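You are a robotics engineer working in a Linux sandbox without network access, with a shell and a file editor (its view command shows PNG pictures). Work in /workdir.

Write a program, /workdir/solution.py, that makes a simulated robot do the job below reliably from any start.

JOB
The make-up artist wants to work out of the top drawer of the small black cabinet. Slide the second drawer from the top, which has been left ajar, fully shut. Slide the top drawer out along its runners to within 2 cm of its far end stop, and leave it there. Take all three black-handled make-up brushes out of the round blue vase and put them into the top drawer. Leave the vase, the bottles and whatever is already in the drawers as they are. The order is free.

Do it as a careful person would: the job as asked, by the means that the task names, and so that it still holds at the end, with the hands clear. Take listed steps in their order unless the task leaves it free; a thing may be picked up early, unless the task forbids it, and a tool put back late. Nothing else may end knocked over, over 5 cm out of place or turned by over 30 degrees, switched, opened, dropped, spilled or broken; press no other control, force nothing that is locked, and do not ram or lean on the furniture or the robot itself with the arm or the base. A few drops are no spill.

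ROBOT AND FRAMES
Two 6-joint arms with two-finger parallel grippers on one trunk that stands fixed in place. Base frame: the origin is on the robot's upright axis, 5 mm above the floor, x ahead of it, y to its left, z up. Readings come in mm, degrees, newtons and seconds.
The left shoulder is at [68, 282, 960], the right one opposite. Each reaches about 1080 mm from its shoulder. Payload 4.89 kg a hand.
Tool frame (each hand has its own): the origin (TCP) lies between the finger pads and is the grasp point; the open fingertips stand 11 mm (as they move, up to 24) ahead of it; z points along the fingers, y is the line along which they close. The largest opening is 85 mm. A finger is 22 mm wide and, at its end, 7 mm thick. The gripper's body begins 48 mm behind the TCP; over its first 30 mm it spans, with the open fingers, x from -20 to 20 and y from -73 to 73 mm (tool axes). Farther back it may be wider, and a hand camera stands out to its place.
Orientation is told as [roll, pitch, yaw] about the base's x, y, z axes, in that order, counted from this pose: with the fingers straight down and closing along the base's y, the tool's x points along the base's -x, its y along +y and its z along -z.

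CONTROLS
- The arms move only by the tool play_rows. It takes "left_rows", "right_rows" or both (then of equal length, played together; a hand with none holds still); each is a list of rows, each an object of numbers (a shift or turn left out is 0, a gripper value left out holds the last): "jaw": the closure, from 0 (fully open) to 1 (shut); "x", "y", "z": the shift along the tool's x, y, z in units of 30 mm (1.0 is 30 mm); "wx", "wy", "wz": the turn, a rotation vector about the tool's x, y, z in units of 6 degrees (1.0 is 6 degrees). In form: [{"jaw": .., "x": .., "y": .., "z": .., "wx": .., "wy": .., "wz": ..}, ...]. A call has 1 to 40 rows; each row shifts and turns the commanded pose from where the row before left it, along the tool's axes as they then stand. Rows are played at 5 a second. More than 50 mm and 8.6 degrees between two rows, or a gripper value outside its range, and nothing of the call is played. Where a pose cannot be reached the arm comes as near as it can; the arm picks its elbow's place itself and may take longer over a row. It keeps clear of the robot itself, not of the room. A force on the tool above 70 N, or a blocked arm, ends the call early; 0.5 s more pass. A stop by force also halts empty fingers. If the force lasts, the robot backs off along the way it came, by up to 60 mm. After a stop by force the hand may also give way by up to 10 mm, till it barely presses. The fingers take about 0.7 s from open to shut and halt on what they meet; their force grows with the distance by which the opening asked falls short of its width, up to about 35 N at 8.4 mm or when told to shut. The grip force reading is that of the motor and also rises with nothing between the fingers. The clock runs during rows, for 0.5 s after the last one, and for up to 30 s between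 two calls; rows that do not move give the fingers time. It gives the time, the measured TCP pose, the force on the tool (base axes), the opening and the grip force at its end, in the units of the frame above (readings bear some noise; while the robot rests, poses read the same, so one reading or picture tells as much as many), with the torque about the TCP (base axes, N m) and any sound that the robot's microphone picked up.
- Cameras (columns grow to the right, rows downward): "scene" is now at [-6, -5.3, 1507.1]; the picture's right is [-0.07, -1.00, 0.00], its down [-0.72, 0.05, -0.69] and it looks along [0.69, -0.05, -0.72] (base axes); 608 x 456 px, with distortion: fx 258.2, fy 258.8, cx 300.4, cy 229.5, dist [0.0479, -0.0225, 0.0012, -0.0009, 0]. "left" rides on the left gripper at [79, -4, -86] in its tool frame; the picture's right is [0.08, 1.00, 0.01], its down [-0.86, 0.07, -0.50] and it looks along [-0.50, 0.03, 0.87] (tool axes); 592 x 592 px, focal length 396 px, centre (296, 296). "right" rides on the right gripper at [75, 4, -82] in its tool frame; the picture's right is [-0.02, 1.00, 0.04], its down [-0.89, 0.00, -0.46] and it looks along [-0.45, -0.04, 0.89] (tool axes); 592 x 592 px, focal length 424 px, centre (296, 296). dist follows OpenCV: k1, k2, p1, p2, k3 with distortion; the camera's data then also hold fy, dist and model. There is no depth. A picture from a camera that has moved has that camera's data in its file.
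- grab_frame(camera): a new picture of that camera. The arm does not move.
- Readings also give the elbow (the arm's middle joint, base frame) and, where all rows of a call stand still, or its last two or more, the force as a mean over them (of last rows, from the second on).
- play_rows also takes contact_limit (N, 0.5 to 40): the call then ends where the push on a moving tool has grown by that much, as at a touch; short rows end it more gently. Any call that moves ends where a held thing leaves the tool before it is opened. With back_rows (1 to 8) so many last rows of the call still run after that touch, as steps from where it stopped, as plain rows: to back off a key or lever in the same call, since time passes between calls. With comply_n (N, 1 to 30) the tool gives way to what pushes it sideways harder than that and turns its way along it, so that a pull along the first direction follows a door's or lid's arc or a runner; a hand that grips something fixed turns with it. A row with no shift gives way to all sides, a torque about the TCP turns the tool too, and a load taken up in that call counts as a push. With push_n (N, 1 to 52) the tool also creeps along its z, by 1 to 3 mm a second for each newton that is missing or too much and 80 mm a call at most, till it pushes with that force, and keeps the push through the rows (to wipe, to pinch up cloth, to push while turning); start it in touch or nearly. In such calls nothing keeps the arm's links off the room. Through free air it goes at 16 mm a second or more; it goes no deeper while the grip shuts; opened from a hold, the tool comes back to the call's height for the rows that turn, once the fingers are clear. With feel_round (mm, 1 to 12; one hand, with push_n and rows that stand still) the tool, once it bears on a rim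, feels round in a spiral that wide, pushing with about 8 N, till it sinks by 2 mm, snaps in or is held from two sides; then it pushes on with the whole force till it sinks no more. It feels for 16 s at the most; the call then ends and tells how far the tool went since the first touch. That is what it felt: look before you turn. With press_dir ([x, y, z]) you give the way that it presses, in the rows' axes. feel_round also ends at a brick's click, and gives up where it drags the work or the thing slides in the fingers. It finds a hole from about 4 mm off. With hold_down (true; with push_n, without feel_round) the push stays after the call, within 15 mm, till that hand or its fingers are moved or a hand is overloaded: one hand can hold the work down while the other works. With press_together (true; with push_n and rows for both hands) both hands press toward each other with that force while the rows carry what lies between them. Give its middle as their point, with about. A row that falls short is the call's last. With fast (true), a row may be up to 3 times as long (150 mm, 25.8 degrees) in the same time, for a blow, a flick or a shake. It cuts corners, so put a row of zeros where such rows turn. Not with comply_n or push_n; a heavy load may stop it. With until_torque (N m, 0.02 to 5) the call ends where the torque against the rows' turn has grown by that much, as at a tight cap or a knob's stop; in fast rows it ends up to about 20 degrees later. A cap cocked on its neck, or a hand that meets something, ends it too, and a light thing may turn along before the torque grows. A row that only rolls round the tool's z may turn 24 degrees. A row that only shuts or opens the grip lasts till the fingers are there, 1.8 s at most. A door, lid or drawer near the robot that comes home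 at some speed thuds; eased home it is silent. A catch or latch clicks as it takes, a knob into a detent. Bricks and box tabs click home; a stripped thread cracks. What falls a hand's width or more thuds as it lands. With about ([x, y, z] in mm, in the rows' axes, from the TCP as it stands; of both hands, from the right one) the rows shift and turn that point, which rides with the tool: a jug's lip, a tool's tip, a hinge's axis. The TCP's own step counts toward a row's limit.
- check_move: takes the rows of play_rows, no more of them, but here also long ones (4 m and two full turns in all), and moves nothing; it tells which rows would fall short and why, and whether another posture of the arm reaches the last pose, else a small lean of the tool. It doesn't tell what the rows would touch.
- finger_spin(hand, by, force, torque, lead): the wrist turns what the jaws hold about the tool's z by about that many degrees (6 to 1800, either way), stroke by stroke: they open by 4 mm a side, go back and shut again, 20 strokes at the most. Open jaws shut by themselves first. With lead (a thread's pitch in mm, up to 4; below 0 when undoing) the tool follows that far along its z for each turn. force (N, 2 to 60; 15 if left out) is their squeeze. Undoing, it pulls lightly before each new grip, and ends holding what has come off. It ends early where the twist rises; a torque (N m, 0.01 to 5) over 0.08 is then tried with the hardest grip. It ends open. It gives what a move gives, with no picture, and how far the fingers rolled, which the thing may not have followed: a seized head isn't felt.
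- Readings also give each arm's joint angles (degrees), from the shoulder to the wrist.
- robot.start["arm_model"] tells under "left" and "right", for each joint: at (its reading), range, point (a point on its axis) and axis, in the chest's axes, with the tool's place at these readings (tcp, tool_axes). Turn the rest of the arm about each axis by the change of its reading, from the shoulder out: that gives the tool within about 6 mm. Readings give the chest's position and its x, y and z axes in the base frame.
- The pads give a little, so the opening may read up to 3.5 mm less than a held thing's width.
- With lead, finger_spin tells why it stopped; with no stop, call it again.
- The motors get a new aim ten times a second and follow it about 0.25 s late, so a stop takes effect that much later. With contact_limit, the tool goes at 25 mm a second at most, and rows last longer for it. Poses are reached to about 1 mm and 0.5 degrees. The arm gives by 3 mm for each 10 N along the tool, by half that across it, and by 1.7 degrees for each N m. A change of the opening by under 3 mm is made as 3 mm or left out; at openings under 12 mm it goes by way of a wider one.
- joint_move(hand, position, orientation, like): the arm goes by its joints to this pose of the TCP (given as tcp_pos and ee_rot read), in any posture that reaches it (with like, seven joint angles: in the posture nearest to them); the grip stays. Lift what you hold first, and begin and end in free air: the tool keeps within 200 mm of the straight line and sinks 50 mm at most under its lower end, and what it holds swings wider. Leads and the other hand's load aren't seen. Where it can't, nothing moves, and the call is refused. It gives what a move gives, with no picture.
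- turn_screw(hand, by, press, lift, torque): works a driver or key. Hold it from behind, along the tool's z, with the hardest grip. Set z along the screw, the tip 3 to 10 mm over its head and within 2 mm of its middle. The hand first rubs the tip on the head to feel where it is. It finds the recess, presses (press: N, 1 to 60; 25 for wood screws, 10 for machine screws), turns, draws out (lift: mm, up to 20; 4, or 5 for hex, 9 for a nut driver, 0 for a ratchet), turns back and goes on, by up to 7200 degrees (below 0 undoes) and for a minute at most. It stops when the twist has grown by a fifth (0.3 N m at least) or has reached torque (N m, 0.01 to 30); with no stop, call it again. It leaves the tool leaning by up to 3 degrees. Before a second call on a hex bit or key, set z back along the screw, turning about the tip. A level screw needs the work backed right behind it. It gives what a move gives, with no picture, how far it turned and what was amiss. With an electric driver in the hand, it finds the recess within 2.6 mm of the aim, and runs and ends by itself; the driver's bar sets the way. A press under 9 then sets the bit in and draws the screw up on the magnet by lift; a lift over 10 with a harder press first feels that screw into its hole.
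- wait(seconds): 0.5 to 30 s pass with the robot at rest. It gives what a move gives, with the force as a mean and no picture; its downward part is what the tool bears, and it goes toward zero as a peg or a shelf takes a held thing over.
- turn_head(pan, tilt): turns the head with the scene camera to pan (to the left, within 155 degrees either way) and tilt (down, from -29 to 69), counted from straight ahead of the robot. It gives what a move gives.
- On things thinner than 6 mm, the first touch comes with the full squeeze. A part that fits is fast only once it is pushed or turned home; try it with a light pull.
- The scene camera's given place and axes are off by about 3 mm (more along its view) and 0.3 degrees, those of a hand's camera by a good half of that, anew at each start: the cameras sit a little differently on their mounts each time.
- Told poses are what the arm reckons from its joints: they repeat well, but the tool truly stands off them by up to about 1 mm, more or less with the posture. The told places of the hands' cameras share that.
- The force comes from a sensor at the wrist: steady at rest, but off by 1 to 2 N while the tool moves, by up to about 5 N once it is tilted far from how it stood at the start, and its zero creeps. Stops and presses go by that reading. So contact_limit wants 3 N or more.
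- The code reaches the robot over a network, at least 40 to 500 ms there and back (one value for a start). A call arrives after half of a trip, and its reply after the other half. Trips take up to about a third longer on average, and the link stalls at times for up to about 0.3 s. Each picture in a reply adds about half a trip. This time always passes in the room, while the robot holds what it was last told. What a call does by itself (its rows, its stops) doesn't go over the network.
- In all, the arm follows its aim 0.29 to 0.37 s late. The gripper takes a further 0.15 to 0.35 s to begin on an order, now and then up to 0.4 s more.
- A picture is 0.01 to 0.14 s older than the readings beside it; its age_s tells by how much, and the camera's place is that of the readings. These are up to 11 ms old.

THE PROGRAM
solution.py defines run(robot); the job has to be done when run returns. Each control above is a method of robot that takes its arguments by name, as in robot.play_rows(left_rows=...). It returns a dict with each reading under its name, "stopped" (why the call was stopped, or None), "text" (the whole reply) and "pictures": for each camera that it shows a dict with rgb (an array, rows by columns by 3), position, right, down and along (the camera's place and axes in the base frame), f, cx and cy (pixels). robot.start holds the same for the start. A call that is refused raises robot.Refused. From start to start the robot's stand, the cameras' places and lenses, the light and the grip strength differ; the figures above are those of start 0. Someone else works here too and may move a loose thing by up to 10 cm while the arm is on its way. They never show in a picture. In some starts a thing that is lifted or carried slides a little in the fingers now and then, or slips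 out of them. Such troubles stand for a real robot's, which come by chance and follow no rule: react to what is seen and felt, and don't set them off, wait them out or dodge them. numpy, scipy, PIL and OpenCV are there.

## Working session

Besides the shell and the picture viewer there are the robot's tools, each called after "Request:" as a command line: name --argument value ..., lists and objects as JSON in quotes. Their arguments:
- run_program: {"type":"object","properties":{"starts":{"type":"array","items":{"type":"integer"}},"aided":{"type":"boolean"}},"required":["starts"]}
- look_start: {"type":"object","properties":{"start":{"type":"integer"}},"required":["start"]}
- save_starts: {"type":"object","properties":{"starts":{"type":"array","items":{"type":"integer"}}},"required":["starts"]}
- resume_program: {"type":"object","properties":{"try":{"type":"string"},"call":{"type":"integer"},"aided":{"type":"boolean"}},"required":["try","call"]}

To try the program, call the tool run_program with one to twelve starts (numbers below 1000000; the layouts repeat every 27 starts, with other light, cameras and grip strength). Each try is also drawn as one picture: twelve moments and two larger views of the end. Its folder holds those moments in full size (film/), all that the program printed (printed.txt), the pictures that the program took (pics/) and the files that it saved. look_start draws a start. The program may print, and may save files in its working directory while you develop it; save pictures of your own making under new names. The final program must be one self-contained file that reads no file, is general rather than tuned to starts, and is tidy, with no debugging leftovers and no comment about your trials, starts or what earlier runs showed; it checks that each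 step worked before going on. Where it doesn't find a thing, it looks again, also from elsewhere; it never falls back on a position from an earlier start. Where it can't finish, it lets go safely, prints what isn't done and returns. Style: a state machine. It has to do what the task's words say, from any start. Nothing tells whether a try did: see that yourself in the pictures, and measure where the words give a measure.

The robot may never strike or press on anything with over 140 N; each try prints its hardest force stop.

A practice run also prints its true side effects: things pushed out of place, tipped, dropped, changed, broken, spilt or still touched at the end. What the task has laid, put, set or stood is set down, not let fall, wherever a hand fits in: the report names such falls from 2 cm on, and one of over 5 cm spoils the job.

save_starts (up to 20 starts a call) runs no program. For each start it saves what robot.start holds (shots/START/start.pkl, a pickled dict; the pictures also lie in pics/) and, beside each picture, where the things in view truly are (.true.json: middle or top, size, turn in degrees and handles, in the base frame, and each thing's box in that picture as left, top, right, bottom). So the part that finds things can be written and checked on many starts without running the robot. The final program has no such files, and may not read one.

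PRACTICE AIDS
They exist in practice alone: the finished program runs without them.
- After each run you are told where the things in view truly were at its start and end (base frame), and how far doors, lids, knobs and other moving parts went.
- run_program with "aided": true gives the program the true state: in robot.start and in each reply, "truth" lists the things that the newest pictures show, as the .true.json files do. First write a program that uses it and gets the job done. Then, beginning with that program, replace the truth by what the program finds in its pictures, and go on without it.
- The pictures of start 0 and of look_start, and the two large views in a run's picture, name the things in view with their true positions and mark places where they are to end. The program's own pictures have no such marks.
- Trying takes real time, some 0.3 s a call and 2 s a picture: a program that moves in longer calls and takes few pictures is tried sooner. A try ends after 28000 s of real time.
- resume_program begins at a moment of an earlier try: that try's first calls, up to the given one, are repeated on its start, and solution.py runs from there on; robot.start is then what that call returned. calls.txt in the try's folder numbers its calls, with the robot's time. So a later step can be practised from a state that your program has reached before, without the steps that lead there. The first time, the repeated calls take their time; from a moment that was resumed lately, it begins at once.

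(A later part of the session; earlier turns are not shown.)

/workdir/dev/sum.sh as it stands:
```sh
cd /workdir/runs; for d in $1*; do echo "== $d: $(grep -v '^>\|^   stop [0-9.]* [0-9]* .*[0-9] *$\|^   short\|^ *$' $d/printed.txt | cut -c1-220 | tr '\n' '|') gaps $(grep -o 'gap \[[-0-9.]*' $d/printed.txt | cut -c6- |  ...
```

```bash
cd /workdir && cat src/2_vision.py
```

```text
# -------------------------------------------------------------------- seeing

# Where an outline is looked for: sides as a part of the profile plus a share of it,
# rims as (corner of the profile, angle from the side that faces the camera).
Marks = namedtuple("Marks", "sides rims")
BOTTLE_MARKS = Marks((0.15, 0.35, 0.55, 0.75, 0.93, 1.25, 1.7, 2.3, 2.7),
                     ((0, 25), (2, 25), (3, 25), (3, 130), (3, 165)))
VASE_MARKS = Marks(np.arange(1.25, 6, 0.5), ((6, 20), (6, 70), (6, 120), (6, 160)))
BRUSH_MARKS = Marks((0.15, 0.4, 0.6, 0.75, 0.9, 1.2, 1.5, 1.8, 2.2, 2.5, 2.8, 3.2, 3.5, 3.8),
                    ((1, 25), (2, 25), (4, 155)))
JAR_MARKS = Marks((0.3, 0.7), ((1, 15), (1, 45), (1, 75), (1, 105), (1, 135), (1, 165)))


def blur(image, sigma):
    return cv2.GaussianBlur(image, (0, 0), sigma)


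def disc(size):
    return cv2.getStructuringElement(cv2.MORPH_ELLIPSE, (int(size) | 1,) * 2)


class View:
    """A picture without distortion, its camera, and which pixels the fingers leave free."""

    def __init__(self, picture, fingers=()):
        self.eye, self.focal, rgb = np.array(picture["position"], float), picture["f"], picture["rgb"]
        lens = np.array([[self.focal, 0, picture["cx"]],
                         [0, picture.get("fy", self.focal), picture["cy"]], [0, 0, 1]])
        if "dist" in picture:
            rgb = cv2.undistort(rgb, lens, np.array(picture["dist"], float))
        self.matrix = (axes_from(picture["along"], picture["down"]) @ lens.T).astype(np.float32)
        self.rgb = np.asarray(rgb, np.float32) / 255
        self.tone = blur(np.sqrt(self.rgb.mean(2)), 0.7)
        self.free, self.spread_edges = self.outside(fingers, 7), {}

    def outside(self, bodies, margin):
        """1 at the pixels that lie farther than margin from all the bodies' convex hulls."""
        mask = np.ones(self.tone.shape, np.float32)
        for points in bodies:
            cv2.fillConvexPoly(mask, cv2.convexHull(self.project(points).round().astype(np.int32)), 0)
        return cv2.erode(mask, disc(2 * margin))

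    def without(self, bodies):
        """This view with the bodies blanked out."""
        view = copy.copy(self)
        view.free, view.spread_edges = self.free * self.outside(bodies, 3), {}
        return view

    def project(self, points):
        q = (points - self.eye).astype(np.float32) @ self.matrix
        return q[..., :2] / np.maximum(q[..., 2:], 1)

    def pixels_per_mm(self, point):
        return self.focal / length(point - self.eye)

    def read(self, image, pixels):
        """The image's values at any array of pixels; 0 outside the picture."""
        flat = pixels.reshape(-1, 2)
        rows = np.pad(flat, ((0, -len(flat) % 1024), (0, 0))).reshape(-1, 1024, 2)
        values = cv2.remap(image, rows, None, cv2.INTER_LINEAR).reshape(-1, *image.shape[2:])
        return values[:len(flat)].reshape(pixels.shape[:-1] + image.shape[2:])

    def sample(self, image, points):
        return self.read(image, self.project(points))

    def chrome(self, near):
        """How much each pixel looks like a thin bright bar on black, at about that place."""
        tone, scale = np.sqrt(self.rgb.mean(2)), self.pixels_per_mm(near)
        ground = cv2.morphologyEx(blur(tone, 1), cv2.MORPH_OPEN, disc(22 * scale + 3))
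        bright = np.clip((tone - ground - 0.1) / 0.15, 0, 1) * (ground < 0.5) * self.free
        return cv2.morphologyEx(bright, cv2.MORPH_CLOSE, disc(4 * scale))

    @cached_property
    def edges(self):
        """At each pixel a vector at twice the gradient's angle, of length 1 on a clean edge."""
        tone = blur(np.sqrt(self.rgb + 0.02), 0.9)
        gx, gy = cv2.Sobel(tone, -1, 1, 0), cv2.Sobel(tone, -1, 0, 1)
        xx, yy, xy = (gx * gx).sum(2), (gy * gy).sum(2), (gx * gy).sum(2)
        strength = xx + yy
        weight = 1 / (cv2.dilate(strength, disc(5)) + 3 * np.median(strength) + 1e-4)
        return np.dstack([(xx - yy) * weight, 2 * xy * weight])

    def edge_support(self, points, tangents, slack):
        """Whether an edge runs along each tangent within slack of its point, and whether that is in view."""
        sigma = round(max(1.0, 2 * slack * self.pixels_per_mm(points[0, 0]))) / 2
        if sigma not in self.spread_edges:
            spread = blur(self.edges * self.free[..., None], sigma)
            self.spread_edges[sigma] = np.dstack([spread * float(np.hypot(1, sigma)), self.free])
        pixels = self.project(points)
        dx, dy = np.moveaxis(self.project(points + tangents) - pixels, -1, 0)
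        a, b, free = np.moveaxis(self.read(self.spread_edges[sigma], pixels), -1, 0)
        return np.clip((a * (dy * dy - dx * dx) - 2 * b * dx * dy) / (dx * dx + dy * dy + 1e-4), -1, 1), free


def refine(score, start, spread, rounds=7, count=250):
    """The parameters near start with the highest score, and that score."""
    random = np.random.default_rng(0)
    elite = np.array(start, float)[None]
    cloud = elite + random.normal(size=(count, len(start))) * spread
    for _ in range(rounds):
        cloud = np.vstack([elite, cloud])
        scores = score(cloud)
        elite = cloud[np.argsort(-scores)[:count // 12]]
        cloud = elite[:5].mean(0) + random.normal(size=(count, len(elite))) @ (
            elite - elite.mean(0)) * 1.2 / np.sqrt(len(elite))
    return elite[0], scores.max()


def peaks(places, scores, size, count):
    """The places with the highest local maxima of a grid of scores."""
    top = (scores == ndimage.maximum_filter(scores, size)) & (scores > 0)
    return places[top][np.argsort(-scores[top])[:count]]


def camera_error(view, pose):
    """How far a hand's camera sits from its told place, judged by the edges of the wide open pads."""
    pad = np.array([((-11, 42.5, -24), (-11, 42.5, 4)), ((11, 42.5, -24), (11, 42.5, 4)),
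                    ((11, 50, -24), (11, 50, 6)), ((-6, 42.5, 11), (6, 42.5, 11)),
                    ((-9, 42.5, -26.5), (9, 42.5, -26.5)), ((10, 43.5, 10), (10, 49, 10)),
                    ((-11, 43, -26.5), (-11, 46, -26.5))], float)
    starts, ends = np.swapaxes(np.vstack([pad, pad * (1, -1, 1)]), 0, 1)
    points, tangents = np.linspace(starts, ends, 6).reshape(-1, 3), np.tile(unit(ends - starts), (6, 1))

    def score(errors, slack=0.3):
        return view.edge_support(placed(pose, points - errors[:, None]), tangents @ pose.R.T, slack)[0].mean(1)

    grid = lattice(*[np.arange(-8, 8.1, 0.8)] * 3).reshape(-1, 3)
    error, merit = refine(score, grid[score(grid, 0.6).argmax()], 0.5, 4)
    return error if merit > 0.25 else np.zeros(3)


def fit_handle(views, centre, yaw):
    """The level bar near centre that all the views show best: ((x, y, z, yaw), score)."""
    ends = BAR_HALF_LENGTH + np.arange(2, 15, 4)
    places = np.r_[np.linspace(-1, 1, 40) * (BAR_HALF_LENGTH - 2), ends, -ends]
    weights = np.where(np.abs(places) < BAR_HALF_LENGTH, 1, -1) / 40
    maps = [blur(view.chrome(centre), max(3 * view.pixels_per_mm(centre), 1)) for view in views]

    def score(bars):
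        points = bars[:, None, :3] + places[:, None] * direction(bars[:, 3:] + 90, 0)
        each = np.array([view.sample(image, points) @ weights for view, image in zip(views, maps)])
        return (each.mean(0) + each.min(0)) / 2
    return refine(score, [*centre, yaw], (6, 12, 6, 3))


def measure_drawer(views, cabinet, level, span=(-40, DRAWER_TRAVEL + 30)):
    """How far, within span, the handle of that drawer is seen to be out; None if it is not seen."""
    outs = np.arange(*span, dtype=float)
    points = cabinet.to_base(lattice(-outs, np.linspace(-65, 65, 27), [-DRAWER_PITCH * level])[:, :, 0])
    each = [view.sample(view.chrome(cabinet.handle(level)), points).mean(1) for view in views]
    support = ndimage.gaussian_filter1d(np.sum(np.square(each), 0), 3)
    return outs[support.argmax()] if support.max() > 0.12 else None


def find_cabinet(views):
    """The cabinet, from the handles of its two upper drawers; None if they are not both seen."""
    places = lattice(np.arange(280, 950, 6), np.arange(-350, 500, 6), np.arange(600, 950, 6))
    maps = [view.chrome(places.mean((0, 1, 2))) for view in views]
    agreed = np.min([view.sample(cv2.dilate(image, disc(5)), places) for view, image in zip(views, maps)], 0)
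    support = ndimage.uniform_filter(agreed, (3, 25, 1))
    bars = [fit_handle(views, place, 0) for place in peaks(places, support, (7, 25, 7), 6)]
    for bar, score in sorted(bars, key=lambda fit: -fit[1] - fit[0][2] / 1000):
        cabinet = Cabinet(bar[:3], bar[3])
        cabinet.out[1] = measure_drawer(views, cabinet, 1)
        if score > 0.45 and cabinet.out[1] is not None:
            return cabinet
    return None


def outline(eye, base, axis, profile, marks):
    """Points and tangents on the outlines that many round things show to a camera at eye."""
    high = np.sum((eye - base) * axis, -1, keepdims=True)
    toward = eye - base - high * axis
    frame = np.stack([unit(toward), np.cross(axis, unit(toward)), np.broadcast_to(axis, base.shape)], 1)
    profile = np.broadcast_to(profile, (len(base), *profile.shape[-2:]))
    part, share = np.array(marks.sides).astype(int), np.array(marks.sides)[:, None] % 1
    step = profile[:, part + 1] - profile[:, part]
    s, r = np.moveaxis(profile[:, part] + share * step, -1, 0)
    slope = step[..., 1] / step[..., 0]
    cos = np.clip((r + slope * (high - s)) / length(toward)[:, None], -1, 1)
    sin = np.sqrt(1 - cos ** 2)
    points = np.stack([r * cos, r * sin, s], -1)
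    tangents = np.stack([slope * cos * sin, slope * sin * sin, sin], -1)
    corner, angle = np.array(marks.rims).T
    rims = profile[:, corner, 1:] * direction(angle, 0) + profile[:, corner, :1] * UP
    points = np.hstack([points, rims])
    tangents = np.hstack([tangents, np.broadcast_to(direction(angle + 90, 0), rims.shape)])
    points, tangents = (np.hstack([half, half * (1, -1, 1)]) @ frame for half in (points, tangents))
    return base[:, None] + points, tangents


def outline_score(views, base, axis, profile, marks, slack):
    """For each of many round things: how well edges follow what is in view of its outline."""
    support, seen = np.mean([view.edge_support(*outline(view.eye, base, axis, profile, marks), slack)
                             for view in views], (0, 3))
    return support / (0.7 * seen + 0.3)


def surface(base, profile, axis=UP):
    """Points all over a round thing."""
    ring = direction(np.arange(0, 360, 15), 0)
    return base + np.vstack([r * ring + z * UP for z, r in profile]) @ axes_about(axis).T


def is_gone(views, base, axis, profile, marks, least):
    """Whether the views take in a round thing's place and do not show it there."""
    seen = np.mean([view.sample(view.free, outline(view.eye, base[None], axis, profile, marks)[0]) for view in views])
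    nearby = base + lattice(*[np.linspace(-2, 2, 5)] * 3).reshape(-1, 3)
    return seen > 0.5 and outline_score(views, nearby, axis, profile, marks, 0.7).max() < least


def find_vase(views, cabinet):
    """The round blue vase on the cabinet's top; None if it is not seen."""
    places = cabinet.to_base(lattice(np.arange(60, 460, 6), np.arange(-190, 191, 6), [TOP_Z])[:, :, 0])
    blue = 0
    for view in views:
        hue, saturation, value = cv2.split(cv2.cvtColor(blur(view.rgb, 1.5), cv2.COLOR_RGB2HSV))
        mask = (np.abs(hue - 195) < 40) * (saturation > 0.15) * (value > 0.2) * view.free
        blue += view.sample(blur(mask, 20 * view.pixels_per_mm(places.mean((0, 1)))), places + 35 * UP)
    if blue.max() < 0.25 * len(views):
        return None
    foot = peaks(places, blue, 3, 1)[0]
    for slack, spread in ((4, (9, 9, 2)), (1.2, (2, 2, 2))):
        foot, merit = refine(lambda feet: outline_score(views, feet, UP, VASE_PROFILE, VASE_MARKS, slack),
                             foot, spread, 4)
    return Solid(np.r_[foot[:2], cabinet.top_z], VASE_PROFILE) if merit > 0.2 else None


def find_bottles(views, cabinet, vase):
    """The bottles on the cabinet's top; each one found is blanked out, so that fainter ones show."""
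    def score(bottles, slack=1.2):
        feet = np.c_[bottles[:, :2], np.full(len(bottles), cabinet.top_z)]
        return outline_score(views, feet, UP, bottle_profile(*bottles[:, 2:].T), BOTTLE_MARKS, slack)

    grid = lattice(np.arange(50, 470, 6), np.arange(-198, 199, 6), np.arange(105, 330, 12))
    grid = np.concatenate([cabinet.to_base(grid)[..., :2], np.interp(grid[..., 2:], (150, 240), (20, 25)),
                           grid[..., 2:]], -1)
    bunch = Solid(vase.foot, np.array([(70, 22), (148, 36)]))
    views = [view.without([surface(*vase), surface(*bunch)]) for view in views]
    found = [vase]
    for least in (0.33, 0.15):
        rough = np.array([score(row.reshape(-1, 4), 3).reshape(row.shape[:2]) for row in grid])
        starts = [refine(lambda bottles: score(bottles, 2.5), start, (3, 3, 2.5, 10), 3, 120)[0]
                  for start in peaks(grid, rough, (5, 5, 5), 30)]
        fits = [refine(score, start, (1, 1, 1, 3), 3, 120) for start in starts]
        for fit, _ in sorted(fits, key=lambda fit: -fit[1]):
            bottle = Solid(np.r_[fit[:2], cabinet.top_z], bottle_profile(*fit[2:]))
            room = min(length(bottle.foot - other.foot) - other.profile[:, 1].max() for other in found)
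            if score(fit[None])[0] > least and 14 < fit[2] < room + 5:
                found.append(bottle)
                views = [view.without([surface(*bottle)]) for view in views]
    return found[1:]


def find_jars(views, cabinet):
    """The round jars that stand in the open top drawer, found by their light lids."""
    def score(jars):
        r, h = jars[:, 2:].T
        feet = np.c_[jars[:, :2], np.full(len(jars), cabinet.floor_z)]
        return outline_score(views, feet, UP, np.c_[0 * h, r, h, r].reshape(-1, 2, 2), JAR_MARKS, 2)

    places = cabinet.to_base(lattice(*(np.arange(*span, 5) for span in cabinet.open_floor()),
                                     DRAWER_FLOOR_Z + np.arange(25, 150, 5)))
    light = []
    for view in views:
        scale = view.pixels_per_mm(places.mean((0, 1, 2)))
        lids = cv2.morphologyEx((view.tone > 0.55) * view.free, cv2.MORPH_OPEN, disc(20 * scale))
        light.append(view.sample(blur(lids, 18 * scale), places))
    jars = []
    for place in peaks(places, np.sort(light, 0)[-2] - 0.4, (11, 11, 25), 4):
        (x, y, r, h), merit = refine(score, (*place[:2], 36, place[2] - cabinet.floor_z), (4, 4, 6, 8))
        if merit > 0.42 and all(length(jar.foot[:2] - (x, y)) > r for jar in jars):
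            jars.append(Solid(np.array([x, y, cabinet.floor_z]), np.array([(0, r + 3), (h + 4, r + 3)])))
    return jars


def brush_score(views, guesses, slack):
    """How well the views show brushes given as rows of (the ferrule's place, the axis)."""
    axes = unit(guesses[:, 3:])
    return outline_score(views, guesses[:, :3] - FERRULE * axes, axes, BRUSH_PROFILE, BRUSH_MARKS, slack)


def find_brushes(views, ferrules, axes, score, least):
    """The brushes that the views show near any of the given places of the ferrule and axes."""
    guesses, found = np.concatenate(np.broadcast_arrays(ferrules, axes), -1).reshape(-1, 6), []
    while len(guesses) and len(found) < BRUSH_COUNT:
        rough = np.concatenate([score(views, part, 2)
                                for part in np.array_split(guesses, len(guesses) // 2000 + 1)])
        guesses = guesses[np.argsort(-rough)[:5000]]
        fits, untried = [], guesses
        while len(fits) < 6 and len(untried):
            fits.append(refine(lambda cloud: score(views, cloud, 0.8), untried[0],
                               (1.5, 1.5, 1.5, 0.06, 0.06, 0.06), 7, 200))
            untried = untried[length((untried - untried[0]) * np.repeat((1, 20), 3)) > 10]
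        best, merit = max(fits, key=lambda fit: fit[1])
        if merit < least:
            break
        brush = Brush(best[:3] - FERRULE * unit(best[3:]), unit(best[3:]))
        found.append(brush)
        views = [view.without([surface(brush.centre, part + (0, 1), brush.axis)
                               for part in (BRUSH_PROFILE[:3], BRUSH_PROFILE[2:])]) for view in views]
        guesses = guesses[brush_distance(brush, guesses[:, :3]) > 2]
    return found


def find_standing(views, vase):
    """The brushes that stand in the vase."""
    def within(radius, step, z):
        points = lattice(*[np.arange(-radius, radius + 1, step)] * 2, [z]).reshape(-1, 3)
        return points[length(points[:, :2]) <= radius]

    feet, mouths = within(28, 7, 6), within(25, 1.7, VASE_PROFILE[-1, 0])
    axes = unit(mouths[:, None] - feet)
    return find_brushes(views, vase.foot + feet + (FERRULE - BRUSH_PROFILE[0, 0]) * axes, axes, brush_score, 0.26)


def find_lying(views, cabinet, area, z, solids):
    """The brushes that lie on a black level area: a ferrule glints between handle and bristles."""
    along = np.array([(21, 25, 30, 35, 39), (-20, -5, 5, 11, 14), (44, 47, 52, 57, 62)]) - FERRULE

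    def score(views, guesses, slack):
        axes = unit(guesses[:, 3:])
        points = guesses[:, :3] + np.multiply.outer(along, axes)
        band, handle, head = np.stack([view.sample(view.tone * view.free, points).mean(1) for view in views], 1)
        glint = np.tanh(np.maximum(band - np.maximum(handle, head), 0) / 0.2)
        glint *= 1 + 0.3 * np.tanh((head - handle) / 0.04)
        ends = guesses[:, 2] + np.outer((-71 - FERRULE, 57 - FERRULE), axes[:, 2]) - [[4], [9]]
        hover = np.abs(ends - cabinet.origin[2] - z).sum(0)
        return brush_score(views, guesses, slack) + 0.4 * glint.mean(0) - 0.004 * hover

    views = [view.without([surface(*solid) for solid in solids]) for view in views]
    places = cabinet.to_base(lattice(*(np.arange(*span, 3) for span in area), (z + 8, z + 18)))
    spark = sum(view.sample((blur(view.tone, 2) - blur(view.tone, 7)) * view.free, places) for view in views)
    spots = peaks(places, spark, (3, 3, 1), 60)[:, None] + lattice(*[(-3, 0, 3)] * 2, [0]).reshape(-1, 3)
    return find_brushes(views, spots[:, :, None], direction(np.arange(0, 360, 8), 2), score, 0.58)
```

```bash
cd /workdir && sed 's/ *$//' runs/012_start54/printed.txt | cut -c1-260 | head -150
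```

```text
> locate 27.4 cpu1 [684.2 128.  762.9] -1.3 [ 0. 98.  0.] None [1.3 1.  2.7] [-1.1 -0.9  1.4]
   stop 46.5 20 [674.5, 127.8, 582.3] [23.7, -1.4, 1.0] 9.5
   SOUND 46.5 thud
> shut_second 55.9 cpu0 [684.2 128.  762.9] -1.3 [0. 0. 0.] None
   stop 66.1 20 [675.6, 128.1, 771.1] [3.2, -0.1, 2.1] 9.5
   stop 67.8 30 [675.4, 128.1, 771.1] [5.5, 0.7, 1.4] 9.5
   stop 69.9 40 [675.0, 128.2, 771.1] [9.1, 2.0, 1.5] 9.5
   stop 71.9 40 [675.0, 128.2, 770.8] [10.0, -0.2, 1.3] 9.5
   SOUND 71.9 thud
> open_top 75.5 cpu0 [684.2 128.  762.9] -1.3 [0.9 0.  0. ] None
open_top: the drawer did not reach its stop
   stop 90.7 20 [675.9, 127.9, 770.9] [2.3, 0.9, 1.4] 9.5
   stop 92.5 30 [675.6, 128.1, 770.8] [4.9, -0.3, 1.3] 9.5
   stop 94.5 40 [675.4, 128.2, 770.7] [8.2, 0.0, 1.0] 9.5
   stop 96.4 40 [675.4, 128.2, 770.5] [10.8, -0.6, 1.2] 9.5
   SOUND 96.4 thud
> open_top 100.4 cpu0 [684.2 128.  762.9] -1.3 [0.8 0.  0. ] None
open_top: the drawer did not reach its stop
   stop 115.8 20 [675.6, 127.7, 771.5] [1.8, 1.9, 1.9] 9.5
   stop 117.6 30 [675.4, 127.7, 771.5] [4.6, -0.1, 1.4] 9.5
   stop 119.5 40 [675.5, 127.6, 771.2] [10.0, -1.7, 0.8] 9.5
   SOUND 119.5 thud
   stop 121.5 40 [675.3, 127.6, 771.0] [8.8, 0.8, 0.9] 9.5
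> open_top 125.3 cpu0 [684.2 128.  762.9] -1.3 [0.6 0.  0. ] None
open_top: the drawer did not reach its stop
   stop 140.5 20 [675.8, 128.2, 771.2] [1.0, -0.5, 0.9] 9.5
   stop 142.3 30 [675.5, 128.0, 771.1] [3.6, -0.3, 1.1] 9.5
   stop 144.3 40 [675.2, 128.2, 770.9] [9.3, -2.3, 0.9] 9.5
   stop 146.3 40 [675.1, 128.2, 770.7] [8.7, -0.6, 1.3] 9.5
   SOUND 146.3 thud
> open_top 149.7 cpu0 [684.2 128.  762.9] -1.3 [1.1 0.  0. ] None
open_top: the drawer did not reach its stop
> park 153.7 cpu0
Not done: the top drawer is not fully open; 3 of the brushes not seen in the top drawer
```

```bash
cd /workdir && sh dev/sum.sh 012; for s in 66 55 60 67; do echo == $s; sed 's/ *$//' runs/012_start$s/printed.txt | cut -c1-240; done
```

```text
== 012_start54:    SOUND 46.5 thud|   SOUND 71.9 thud|open_top: the drawer did not reach its stop|   SOUND 96.4 thud|open_top: the drawer did not reach its stop|   SOUND 119.5 thud|open_top: the drawer did not reach its stop|   SOUND 146.3 thud|open_top: the drawer did not reach its stop|Not done: the top drawer is not fully open; 3 of the brushes not seen in the top drawer| gaps  short  limits 20 20 30 40 40 20 30 40 40 20 30 40 40 20 30 40 40 
== 012_start55:    SOUND 50.4 thud|Done.| gaps 14. 9.2 14.6  short 12.7 12.8 12.7  limits 20 20 4 4 4 
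== 012_start56:    SOUND 46.2 thud|Done.| gaps 14.3 10.8 14.8  short 12.2 14.3 12.2  limits 20 20 4 4 4 
== 012_start57: survey_top: things on the top are not where they were seen|Done.| gaps 12.9 13.6 12.9  short 12.9 16.4 12.8  limits 20 20 4 4 4 
== 012_start60: survey_top: things on the top are not where they were seen|Done.| gaps 12.9 1.9 0.3  short 13.2 3.8 11.3  limits 20 20 4 4 4 
== 012_start61: Done.| gaps 12.8 8.6 13.1  short 10.7 13.8 10.7  limits 20 20 4 4 4 
== 012_start62: survey_top: things on the top are not where they were seen|Done.| gaps 15.4 5.4 15.7  short 13.0 13.6 14.4  limits 20 20 4 4 4 
== 012_start63: survey_top: things on the top are not where they were seen|Done.| gaps 12.6 6.6 12.  short 11.3 11.4 11.2  limits 20 20 4 4 4 
== 012_start64: Done.| gaps 13.7 14.3 13.4  short 11.6 11.8 11.8  limits 20 20 4 4 4 
== 012_start65: survey_top: things on the top are not where they were seen|survey_top: things on the top are not where they were seen|Done.| gaps 14.1 14.1 13.6  short 11.5 12.9 12.5  limits 20 20 4 4 4 
== 012_start66:    SOUND 43.2 thud|open_top: the drawer did not reach its stop|open_top: the drawer did not reach its stop|Done.| gaps 13.1 15.3 14.4  short 13.8 17.4 12.5  limits 20 20 30 40 40 20 30 40 40 20 30 40 40 4 4 4 
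== 012_start67: search: a brush is neither in the vase, nor in the drawer, nor on the top|Done.| gaps 13.5 7.9 12.2  short 11.3 12.2 11.4  limits 20 20 4 4 4 
== 66
> locate 24.6 cpu1 [636.7 149.9 771.7] -0.1 [  0. 141.   0.] None [ 0.1  1.3 -0.1] [ 0.8 -1.2 -1.1]
   stop 43.2 20 [627.6, 149.7, 591.5] [21.4, -1.5, -2.3] 9.6
   SOUND 43.2 thud
> shut_second 51.7 cpu0 [636.7 149.9 771.7] -0.1 [0. 0. 0.] None
   stop 60.7 20 [628.6, 149.4, 780.8] [3.1, 0.5, -2.0] 9.6
   stop 62.4 30 [628.3, 149.4, 780.7] [3.6, 0.6, 0.6] 9.6
   stop 64.2 40 [627.1, 149.4, 780.5] [27.3, -1.1, -5.0] 9.6
   stop 66.1 40 [628.0, 149.4, 780.4] [7.8, 1.5, -3.4] 9.6
> open_top 69.2 cpu0 [636.7 149.9 771.7] -0.1 [0.7 0.  0. ] None
open_top: the drawer did not reach its stop
   stop 83.1 20 [628.9, 150.1, 780.7] [3.6, 1.3, -2.2] 9.6
   stop 84.8 30 [628.7, 150.1, 780.6] [6.4, 0.5, -2.3] 9.6
   stop 86.6 40 [628.7, 150.1, 780.4] [8.3, -0.3, -2.7] 9.6
   stop 88.5 40 [628.4, 150.0, 780.0] [11.2, 0.1, -2.6] 9.6
> open_top 92.0 cpu0 [636.7 149.9 771.7] -0.1 [0.7 0.  0. ] None
open_top: the drawer did not reach its stop
   stop 105.8 20 [628.4, 149.9, 780.8] [5.0, 1.2, -2.1] 9.6
   stop 107.5 30 [628.3, 149.9, 780.7] [4.7, 1.9, 1.0] 9.6
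   stop 109.4 40 [628.0, 149.9, 780.6] [8.3, 3.0, -2.4] 9.6
   stop 124.2 40 [328.1, 150.3, 781.0] [3.6, -2.3, -0.9] 9.6
> open_top 133.1 cpu0 [636.7 149.9 771.7] -0.1 [300.6   0.    0. ] 292.60025610984934
> survey_drawer 144.7 cpu1 [608.2 147.7 670.7] laid
> survey_vase 180.3 cpu8 [777.6  -8.9 947.6] [775.3  28.  947.6] [743.7  10.3 946.7]
> survey_top 180.3 cpu13 [765.7   8.9 872.7] [747 128 152] [717 -47 123] [854 -12 226] [868  66 241] [776 273 204] [1080  108  292] [1025  199  252] [1013  -23  153] [906 132 152] [961 -45  49] [943  37 118]
> pick 207.2 cpu3 right [743.7  10.3 946.7] head -16 tilt 68 gap [13.1] 11.2
   stop 222.3 4 [484.7, 100.7, 698.0] [0.6, 0.2, 1.1] 11.2
   short 13.8
> lay 227.1 cpu1
> survey_drawer 237.7 cpu1 [608.7 147.6 670.7] laid [472.7 133.  677.5]
> survey_vase 252.1 cpu1 [775.3  28.2 948. ] [776.8 -10.3 947.7]
> pick 269.4 cpu1 right [775.3  28.2 948. ] head -10 tilt 69 gap [15.3] 11.2
   stop 284.3 4 [510.7, 220.0, 700.8] [-0.1, 0.4, -1.1] 11.2
   short 17.4
> lay 289.2 cpu1
> survey_drawer 301.5 cpu1 [608.7 147.7 670.7] laid [472.9 132.7 677.5] [507.9 188.9 679.4]
> survey_vase 316.5 cpu1 [779.6  -8.3 947.4]
> pick 333.3 cpu1 right [779.6  -8.3 947.4] head -42 tilt 51 gap [14.4] 11.2
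   stop 347.7 4 [468.2, 219.8, 696.7] [1.0, -0.3, 2.1] 11.2
   short 12.5
> lay 352.6 cpu1
> survey_drawer 363.3 cpu1 [609.  147.6 670.7] laid [473.2 132.6 678.2] [508.1 189.4 676.7] [450.  249.8 677.7]
> survey_vase 377.8 cpu1
> check_top 382.7 cpu0
> park 382.7 cpu0
Done.

== 55
> locate 28.7 cpu1 [683.3 133.1 764. ] 4.1 [ 0. 98.  0.] None [1.3 3.6 3.4] [-0.6 -1.4 -1.1]
   stop 50.4 20 [676.4, 132.1, 583.5] [-4.4, -4.7, -3.3] 9.6
   SOUND 50.4 thud
> shut_second 58.8 cpu0 [683.3 133.1 764. ] 4.1 [0. 0. 0.] None
   stop 81.8 20 [376.6, 112.8, 773.2] [-3.4, 0.8, 0.0] 9.6
> open_top 89.6 cpu0 [683.3 133.1 764. ] 4.1 [299.2   0.    0. ] 298.24497686128353
> survey_drawer 103.2 cpu1 [642.  128.8 663. ] laid
> survey_vase 145.4 cpu9 [831.3  19.9 939.7] [835.  -18.4 939.8] [800.2  -2.9 939.8]
> survey_top 145.4 cpu14 [822.8  -0.1 865. ] [816 131 154] [751 -24 120] [910 -14 228] [906  67 251] [774 280 198] [1069  180  269] [1136  118  301] [1079   26  139] [934 161 218] [981   0 158]
> pick 174.1 cpu2 right [835.  -18.4 939.8] head 75 tilt 65 gap [14.] 11.1
   stop 194.4 4 [541.6, 68.8, 689.2] [0.7, -0.7, 1.1] 11.1
   short 12.7
> lay 199.9 cpu2
> survey_drawer 212.8 cpu1 [642.9 128.7 663. ] laid [528.9 102.  669.8]
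> survey_vase 230.5 cpu1 [831.7  20.1 939.7] [800.3  -2.8 939.7]
> pick 252.3 cpu1 right [800.3  -2.8 939.7] head 110 tilt 57 gap [9.2] 10.7
   stop 266.9 4 [563.3, 173.5, 689.4] [0.0, 0.5, 0.6] 10.7
   short 12.8
> lay 272.4 cpu1
> survey_drawer 287.7 cpu1 [643.2 128.6 663. ] laid [572.9 145.4 670.2] [529.1 102.1 669.2]
> survey_vase 306.0 cpu1 [831.7  20.3 939.8]
> pick 325.6 cpu1 right [831.7  20.3 939.8] head -2 tilt 56 gap [14.6] 10.7
   stop 338.3 4 [512.3, 190.9, 689.3] [1.1, -0.4, 0.8] 10.7
   short 12.7
> lay 343.7 cpu1
> survey_drawer 356.3 cpu1 [643.9 128.8 663. ] laid [573.2 146.1 669.8] [529.1 102.4 669.7] [491.7 219.3 669.8]
> survey_vase 374.5 cpu1
> check_top 379.7 cpu0
> park 379.7 cpu0
Done.

== 60
> locate 24.8 cpu1 [624.3 155.  761.8] 6.6 [  0. 107.   0.] None [ 1.8 -0.8 -2.9] [ 1.9 -1.6 -2. ]
   stop 44.7 20 [615.9, 153.3, 581.5] [-2.0, -1.0, 2.1] 9.6
> shut_second 52.6 cpu0 [624.3 155.  761.8] 6.6 [0. 0. 0.] None
   stop 74.6 20 [318.0, 124.1, 770.0] [0.4, -1.1, 5.2] 9.6
> open_top 80.8 cpu0 [624.3 155.  761.8] 6.6 [299.5   0.    0. ] 301.5281596889369
> survey_drawer 92.5 cpu1 [581.9 149.3 660.8] laid
> survey_vase 129.1 cpu0 [775.3  43.8 936.5] [782.7   7.6 936.5] [745.8  15.9 935.9]
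> survey_top 129.1 cpu6 [767.8  22.3 862.8] [718 122 147] [696   0 124] [828 145 238] [854  17 245] [1011   99  298] [965  10 154] [701 273 210] [963 268 270] [938 144 205] [911  62 137] [734 -39 199]
survey_top: things on the top are not where they were seen
> survey_vase 168.6 cpu8 [774.   44.6 937.2] [746.6  18.6 937.4] [781.6   6.2 936.2]
> survey_top 168.6 cpu14 [766.9  23.2 862.8] [717 121 148] [696   1 124] [965  11 154] [828 146 238] [853  17 245] [1010  100  298] [959 267 270] [700 274 210] [940 145 206] [910  64 142] [1015    2   54]
> pick 195.8 cpu2 right [781.6   6.2 936.2] head 77 tilt 64 gap [12.9] 11.3
   stop 212.4 4 [487.8, 171.4, 687.5] [0.2, -0.8, 0.4] 11.3
   short 13.2
> lay 217.3 cpu1
> survey_drawer 229.6 cpu1 [581.8 149.3 660.8] laid [500.4 138.8 667.6]
> survey_vase 244.5 cpu1 [774.3  44.3 937. ] [746.5  17.8 937.3]
> pick 262.8 cpu1 right [774.3  44.3 937. ] head -47 tilt 45 gap [1.9] 12.0
   stop 279.4 4 [468.7, 68.3, 685.7] [0.7, 0.2, -0.4] 11.5
   short 3.8
> lay 284.4 cpu0
> survey_drawer 295.5 cpu1 [581.8 149.5 660.8] laid [500.3 139.  667.6] [453.9  33.3 667.8]
> survey_vase 310.7 cpu1 [746.2  18.4 937.3]
> pick 328.4 cpu1 right [746.2  18.4 937.3] head -47 tilt 54 gap [0.3] 11.3
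   stop 340.6 4 [450.8, 202.6, 685.2] [-0.2, 0.8, -0.6] 11.3
   short 11.3
> lay 345.5 cpu0
> survey_drawer 356.3 cpu1 [581.5 149.4 660.8] laid [500.4 138.9 667.6] [453.7  33.7 667.6] [428.3 230.1 668.1]
> survey_vase 371.4 cpu1
> check_top 376.2 cpu0
> park 376.2 cpu0
Done.

== 67
> locate 29.4 cpu1 [679.2 131.8 761.5] -3.2 [  0. 147.   0.] None [ 0.3  2.  -0.1] [ 0.8 -1.9  1.6]
   stop 52.6 20 [670.3, 133.1, 581.4] [-1.2, 0.5, 2.3] 9.6
> shut_second 61.8 cpu0 [679.2 131.8 761.5] -3.2 [0. 0. 0.] None
   stop 85.5 20 [371.2, 146.1, 769.6] [-1.6, -9.3, 6.0] 9.6
> open_top 93.2 cpu0 [679.2 131.8 761.5] -3.2 [299.9   0.    0. ] 296.9207315722704
> survey_drawer 107.2 cpu1 [637.2 129.9 660.5] laid
> survey_vase 147.6 cpu8 [810.7 -46.8 936.3] [813.1  -8.7 935.5] [778.7 -27.2 935.8]
> survey_top 147.6 cpu13 [800.9 -27.1 862.5] [844 114 157] [728 -34 128] [906 -50 223] [910  41 228] [1091   78  276] [1002  212  265] [1004  -47  140] [775 267 206] [955 128 216] [980  26 156]
> pick 176.2 cpu3 right [810.7 -46.8 936.3] head 109 tilt 69 gap [13.5] 10.7
   stop 195.8 4 [554.7, 167.8, 685.3] [1.9, -0.2, 1.3] 10.7
   short 11.3
> lay 201.2 cpu1
> survey_drawer 220.7 cpu1 [637.4 130.  660.5] laid [565.5 135.4 667.3]
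> survey_vase 237.8 cpu1 [778.8 -26.4 935.7] [813.1  -8.1 935.5]
> pick 258.0 cpu1 right [778.8 -26.4 935.7] head 115 tilt 70 gap [7.9] 10.7
   stop 272.9 4 [578.5, 218.4, 685.4] [0.3, 0.1, 0.2] 10.7
   short 12.2
> lay 278.4 cpu1
> survey_drawer 295.7 cpu1 [638.5 129.8 660.5] laid [567.  135.3 664.9] [601.7 221.  665.2]
> survey_vase 313.5 cpu1 [812.6  -8.3 935.5]
> pick 332.8 cpu1 right [812.6  -8.3 935.5] head 78 tilt 67 gap [12.2] 11.1
   stop 351.8 4 [550.4, 59.0, 684.6] [0.6, 0.3, -0.2] 11.1
   short 11.4
> lay 357.3 cpu1
> survey_drawer 375.1 cpu1 [638.9 130.1 660.5] laid [569.7 136.3 665.8] [602.3 220.6 665.2]
> survey_vase 392.4 cpu1
> search 411.0 cpu1
search: a brush is neither in the vase, nor in the drawer, nor on the top
> survey_drawer 424.2 cpu1 [637.8 129.8 660.5] laid [565.8 135.1 667.3] [601.7 220.7 665.5] [579.5  57.  666.3]
> survey_vase 441.5 cpu1
> check_top 446.8 cpu0
> park 446.8 cpu0
Done.
```

```bash
cd /workdir && ls runs/012_start54; cut -c1-200 runs/012_start54/calls.txt | sed -n 30,75p
```

```text
calls.txt
film
film.png
pics
printed.txt
solution.py
30 31.7 s grab_frame
31 32.0 s check_move
32 32.2 s check_move
33 34.3 s play_rows
34 37.5 s play_rows
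35 39.9 s play_rows
36 41.8 s play_rows
37 46.5 s play_rows
38 49.1 s play_rows
39 50.5 s play_rows
40 52.4 s play_rows
41 52.6 s check_move
42 54.7 s play_rows
43 55.9 s wait
44 56.0 s grab_frame
45 56.4 s check_move
46 56.6 s check_move
47 58.5 s play_rows
48 60.1 s play_rows
49 62.4 s play_rows
50 64.4 s play_rows
51 66.1 s play_rows
52 67.8 s play_rows
53 69.9 s play_rows
54 71.9 s play_rows
55 74.0 s play_rows
56 75.5 s play_rows
57 75.6 s check_move
58 79.5 s play_rows
59 79.7 s grab_frame
60 80.0 s check_move
61 80.2 s check_move
62 81.2 s play_rows
63 85.1 s play_rows
64 87.4 s play_rows
65 89.1 s play_rows
66 90.7 s play_rows
67 92.5 s play_rows
68 94.5 s play_rows
69 96.4 s play_rows
70 98.9 s play_rows
71 100.4 s play_rows
72 100.6 s check_move
73 104.5 s play_rows
74 104.7 s grab_frame
75 105.0 s check_move
```

```bash
cd /workdir && cat > solution.py <<'EOF'
import numpy as np
from scipy.spatial.transform import Rotation
def run(robot):
    r=robot.start
    print(r['text'])
    FD=np.diag([-1.,1,-1])
    R=Rotation.from_euler('xyz',r['left_ee_rot'],degrees=True).as_matrix()@FD
    h=R.T@np.array([-np.cos(np.radians(-1.3)),-np.sin(np.radians(-1.3)),0])
    def row(d): return dict(zip('xyz',(h*d/30).tolist()))
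    r=robot.play_rows(left_rows=[row(2)]*3+[row(16)]*5,contact_limit=20,comply_n=7)
    print(r['text'])
    for i in range(8):
        r=robot.play_rows(left_rows=[row(1)]*2+[row(0)]*2)
        print(r['time_s'],r['left_tcp_pos'],r['left_ee_rot'],r['left_force'],r['left_opening'],r['stopped'],[ (k,r[k]) for k in r if 'sound' in k])
    print(' '*3000)
EOF
```

```text
(no output)
```

Request:
resume_program --try "012_start54" --call 50

```text
start 54: the program ran to its end; ended at 79 s after 9 calls; force stops 0; side effects: cabinet drawer4 is still touched; picture: runs/013_start54/film.png
truly, at the start (base frame, mm): black cabinet second drawer middle [778.0, 124.0, 523.0], slid to 96.2 (shut 0.0, open 300.0); black cabinet top drawer middle [875.0, 121.0, 712.0], slid to 0.0 (shut 0.0, open 300.0); make-up brush middle [783.0, -17.0, 938.0], turned -174.0 degrees; make-up brush middle [814.0, 5.0, 938.0], turned 66.0 degrees; make-up brush middle [818.0, -33.0, 938.0], turned -54.0 degrees; mousse bottle middle [737.0, -35.0, 924.0], turned -42.0 degrees; smoothing lotion bottle middle [829.0, 252.0, 958.0], turned 86.0 degrees; scalp tonic bottle middle [829.0, 112.0, 934.0], turned -52.0 degrees; globe vase middle [805.0, -15.0, 899.0], turned 6.0 degrees; volume lotion bottle middle [895.0, -40.0, 983.0], turned -12.0 degrees
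truly, at the end (base frame, mm): black cabinet second drawer middle [874.0, 121.0, 523.0], slid to 0.1 (shut 0.0, open 300.0); black cabinet top drawer middle [872.0, 121.0, 712.0], slid to 2.2 (shut 0.0, open 300.0); make-up brush middle [783.0, -17.0, 938.0], turned -174.0 degrees; make-up brush middle [814.0, 5.0, 938.0], turned 66.0 degrees; make-up brush middle [818.0, -33.0, 938.0], turned -54.0 degrees; scalp tonic bottle middle [829.0, 112.0, 934.0], turned -52.0 degrees; mousse bottle middle [737.0, -35.0, 924.0], turned -42.0 degrees; globe vase middle [805.0, -15.0, 899.0], turned 6.0 degrees; smoothing lotion bottle middle [829.0, 252.0, 958.0], turned 86.0 degrees; gloss serum bottle middle [943.0, 165.0, 968.0], turned -4.0 degrees; volume lotion bottle middle [895.0, -40.0, 983.0], turned -12.0 degrees; texture lotion bottle middle [943.0, 45.0, 979.0], turned -26.0 degrees; tea tree lotion bottle middle [967.0, -32.0, 937.0], turned 18.0 degrees; comb middle [945.0, 119.0, 472.0], turned -2.0 degrees
truly, parts that move: black cabinet second drawer slides from 0 (shut) to 300 (open) mm: 96.2 at the start, 0.1 to 96.7 on the way, 0.1 at the end; black cabinet top drawer slides from 0 (shut) to 300 (open) mm: 0 at the start, 0 to 2.2 on the way, 2.2 at the end; black cabinet third drawer slides from 0 (shut) to 300 (open) mm: 0 at the start, 0 to 0 on the way, 0 at the end
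```

```bash
cd /workdir && sed 's/ *$//' runs/013_start54/printed.txt | cut -c1-400
```

```text
time_s: 64.4
left_tcp_pos: [676.1, 128.2, 771.2]
left_ee_rot: [45.1, 0.5, -91.4]
left_force: [0.6, 0.5, 1.3]
left_mean force: [-0.13, 0.84, 1.76]
left_wrist_torque: [0.1, 0.33, -0.04]
left_opening: 9.5
left_gripper_force: 79.9
left_joint angles: [18.4, 48.0, 0.0, 113.4, 205.1, 102.3, -78.1]
left_elbow: [357.2, 314.0, 1245.0]
right_tcp_pos: [399.6, -440.5, 1149.6]
right_ee_rot: [0.2, -0.4, 0.0]
right_force: [0.2, -0.5, -0.1]
right_mean force: [-0.01, -0.42, -0.24]
right_wrist_torque: [0.08, 0.03, 0.02]
right_opening: 85.1
right_gripper_force: 0.1
right_joint angles: [-26.9, -24.8, 0.0, 108.1, 83.6, 89.7, -26.9]
right_elbow: [-96.0, -333.0, 1346.0]
left joints allow a turn about the tool's z of: [90.0, -250.0]
chest position: [-0.1, 0.0, 959.9]
chest axes: [[1.0, 0.0, 0.0], [0.0, 1.0, 0.0], [0.0, 0.0, 1.0]]
head pan, tilt: [7.2, 50.0]
time_s: 66.0
left_tcp_pos: [675.8, 128.3, 771.1]
left_ee_rot: [45.5, 0.2, -91.8]
left_force: [2.8, 0.1, 1.2]
left_wrist_torque: [-0.16, -0.31, -0.18]
left_opening: 9.5
left_gripper_force: 79.5
left_joint angles: [18.3, 48.2, 0.0, 113.6, 206.1, 101.8, -78.5]
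left_elbow: [358.0, 313.9, 1243.1]
right_tcp_pos: [399.7, -440.4, 1149.6]
right_ee_rot: [0.2, -0.4, 0.0]
right_force: [0.7, -0.3, -0.1]
right_wrist_torque: [0.07, 0.11, 0.01]
right_opening: 85.1
right_gripper_force: 0.1
right_joint angles: [-26.9, -24.8, 0.0, 108.1, 83.6, 89.7, -26.9]
right_elbow: [-96.0, -333.0, 1346.0]
left joints allow a turn about the tool's z of: [90.0, -250.0]
chest position: [-0.1, 0.0, 959.9]
chest axes: [[1.0, 0.0002, -0.0001], [-0.0002, 1.0, 0.0], [0.0001, 0.0, 1.0]]
head pan, tilt: [7.2, 50.0]
stopped in row 4 (left hand): the force on the tool changed by as much as was asked; the commanded pose now lies on the row's line, as far along as the tool got
67.7 [675.6, 128.3, 771.2] [45.6, 0.3, -91.8] [8.3, -1.9, 1.2] 9.5 None []
69.3 [675.2, 128.2, 771.3] [45.7, 0.4, -91.8] [14.5, -1.6, 1.4] 9.5 None []
71.0 [674.9, 128.2, 771.3] [45.8, 0.4, -91.7] [15.7, -1.2, 1.3] 9.5 None []
72.7 [674.6, 128.4, 771.4] [45.9, 0.4, -91.7] [22.5, -0.9, 1.2] 9.5 None []
74.3 [674.3, 128.4, 771.4] [46.1, 0.4, -91.7] [27.1, -4.6, 1.4] 9.5 None []
76.0 [673.8, 128.2, 771.6] [46.2, 0.3, -91.7] [32.2, -3.7, 1.2] 9.5 None []
77.7 [673.4, 128.2, 771.7] [46.4, 0.3, -91.8] [37.1, -5.0, 1.1] 9.5 None []
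79.3 [673.0, 128.3, 771.5] [46.5, 0.3, -91.8] [41.0, -2.3, 1.2] 9.5 None []
```

```bash
cd /workdir && cat > solution.py <<'EOF'
import numpy as np
from scipy.spatial.transform import Rotation
def run(robot):
    r=robot.start
    FD=np.diag([-1.,1,-1])
    R=Rotation.from_euler('xyz',r['left_ee_rot'],degrees=True).as_matrix()@FD
    h=R.T@np.array([-np.cos(np.radians(-1.3)),-np.sin(np.radians(-1.3)),0])
    def row(d): return dict(zip('xyz',(h*d/30).tolist()))
    r=robot.play_rows(left_rows=[row(2)]*3+[row(16)]*5,contact_limit=20,comply_n=7)
    r=robot.play_rows(left_rows=[row(2)]*7)
    for i in range(9):
        r=robot.play_rows(left_rows=[row(1)]*2+[row(0)]*2)
        print(r['time_s'],r['left_tcp_pos'],r['left_ee_rot'],r['left_force'],r['left_opening'],r['stopped'],[ (k,r[k]) for k in r if 'sound' in k])
    print(' '*3000)
EOF
```

```text
(no output)
```

Request:
resume_program --try "012_start54" --call 50

```text
start 54: the program ran to its end; ended at 83 s after 11 calls; force stops 0; side effects: cabinet drawer4 is still touched; picture: runs/014_start54/film.png
truly, at the start (base frame, mm): black cabinet second drawer middle [778.0, 124.0, 523.0], slid to 96.2 (shut 0.0, open 300.0); black cabinet top drawer middle [875.0, 121.0, 712.0], slid to 0.0 (shut 0.0, open 300.0); make-up brush middle [783.0, -17.0, 938.0], turned -174.0 degrees; make-up brush middle [814.0, 5.0, 938.0], turned 66.0 degrees; make-up brush middle [818.0, -33.0, 938.0], turned -54.0 degrees; mousse bottle middle [737.0, -35.0, 924.0], turned -42.0 degrees; smoothing lotion bottle middle [829.0, 252.0, 958.0], turned 86.0 degrees; scalp tonic bottle middle [829.0, 112.0, 934.0], turned -52.0 degrees; globe vase middle [805.0, -15.0, 899.0], turned 6.0 degrees;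 volume lotion bottle middle [895.0, -40.0, 983.0], turned -12.0 degrees
truly, at the end (base frame, mm): black cabinet second drawer middle [874.0, 121.0, 523.0], slid to 0.1 (shut 0.0, open 300.0); black cabinet top drawer middle [842.0, 122.0, 712.0], slid to 32.5 (shut 0.0, open 300.0); make-up brush middle [783.0, -17.0, 938.0], turned -174.0 degrees; inside of the black cabinet top drawer top [910.0, 120.0, 660.0], turned -2.0 degrees; make-up brush middle [814.0, 5.0, 938.0], turned 66.0 degrees; make-up brush middle [818.0, -33.0, 938.0], turned -54.0 degrees; mousse bottle middle [737.0, -35.0, 924.0], turned -42.0 degrees; scalp tonic bottle middle [829.0, 112.0, 934.0], turned -52.0 degrees; globe vase middle [805.0, -15.0, 899.0], turned 6.0 degrees; cotton bud pot middle [910.0, 120.0, 710.0], turned -2.0 degrees; smoothing lotion bottle middle [829.0, 252.0, 958.0], turned 86.0 degrees; gloss serum bottle middle [943.0, 165.0, 968.0], turned -4.0 degrees; volume lotion bottle middle [895.0, -40.0, 983.0], turned -12.0 degrees; texture lotion bottle middle [943.0, 45.0, 979.0], turned -26.0 degrees; tea tree lotion bottle middle [967.0, -32.0, 937.0], turned 18.0 degrees
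truly, parts that move: black cabinet second drawer slides from 0 (shut) to 300 (open) mm: 96.2 at the start, 0.1 to 96.2 on the way, 0.1 at the end; black cabinet top drawer slides from 0 (shut) to 300 (open) mm: 0 at the start, 0 to 32.5 on the way, 32.5 at the end
```

```bash
cd /workdir && sed 's/ *$//' runs/014_start54/printed.txt | cut -c1-400
```

```text
70.0 [673.3, 128.3, 771.3] [46.5, 0.3, -91.8] [42.7, -3.6, 1.4] 9.5 None []
71.6 [670.5, 128.5, 771.3] [46.6, 0.2, -91.8] [40.5, -4.5, 1.1] 9.5 None []
73.3 [657.8, 128.8, 771.6] [45.9, 0.3, -91.8] [7.3, 1.4, 1.1] 9.5 None []
74.9 [653.3, 128.7, 771.6] [45.4, 0.4, -91.7] [2.1, 3.6, 1.8] 9.5 None []
76.6 [651.4, 128.9, 771.5] [45.3, 0.5, -91.6] [0.9, 4.0, 2.2] 9.5 None []
78.2 [649.4, 129.0, 771.5] [45.3, 0.5, -91.7] [0.9, 3.3, 2.0] 9.5 None []
80.0 [647.4, 129.1, 771.4] [45.3, 0.5, -91.7] [1.1, 0.8, 1.6] 9.5 None []
81.6 [645.6, 129.0, 771.4] [45.3, 0.5, -91.7] [0.5, 3.3, 2.0] 9.5 None []
83.3 [643.3, 129.2, 771.4] [45.3, 0.5, -91.7] [2.0, 3.3, 1.5] 9.5 None []
```

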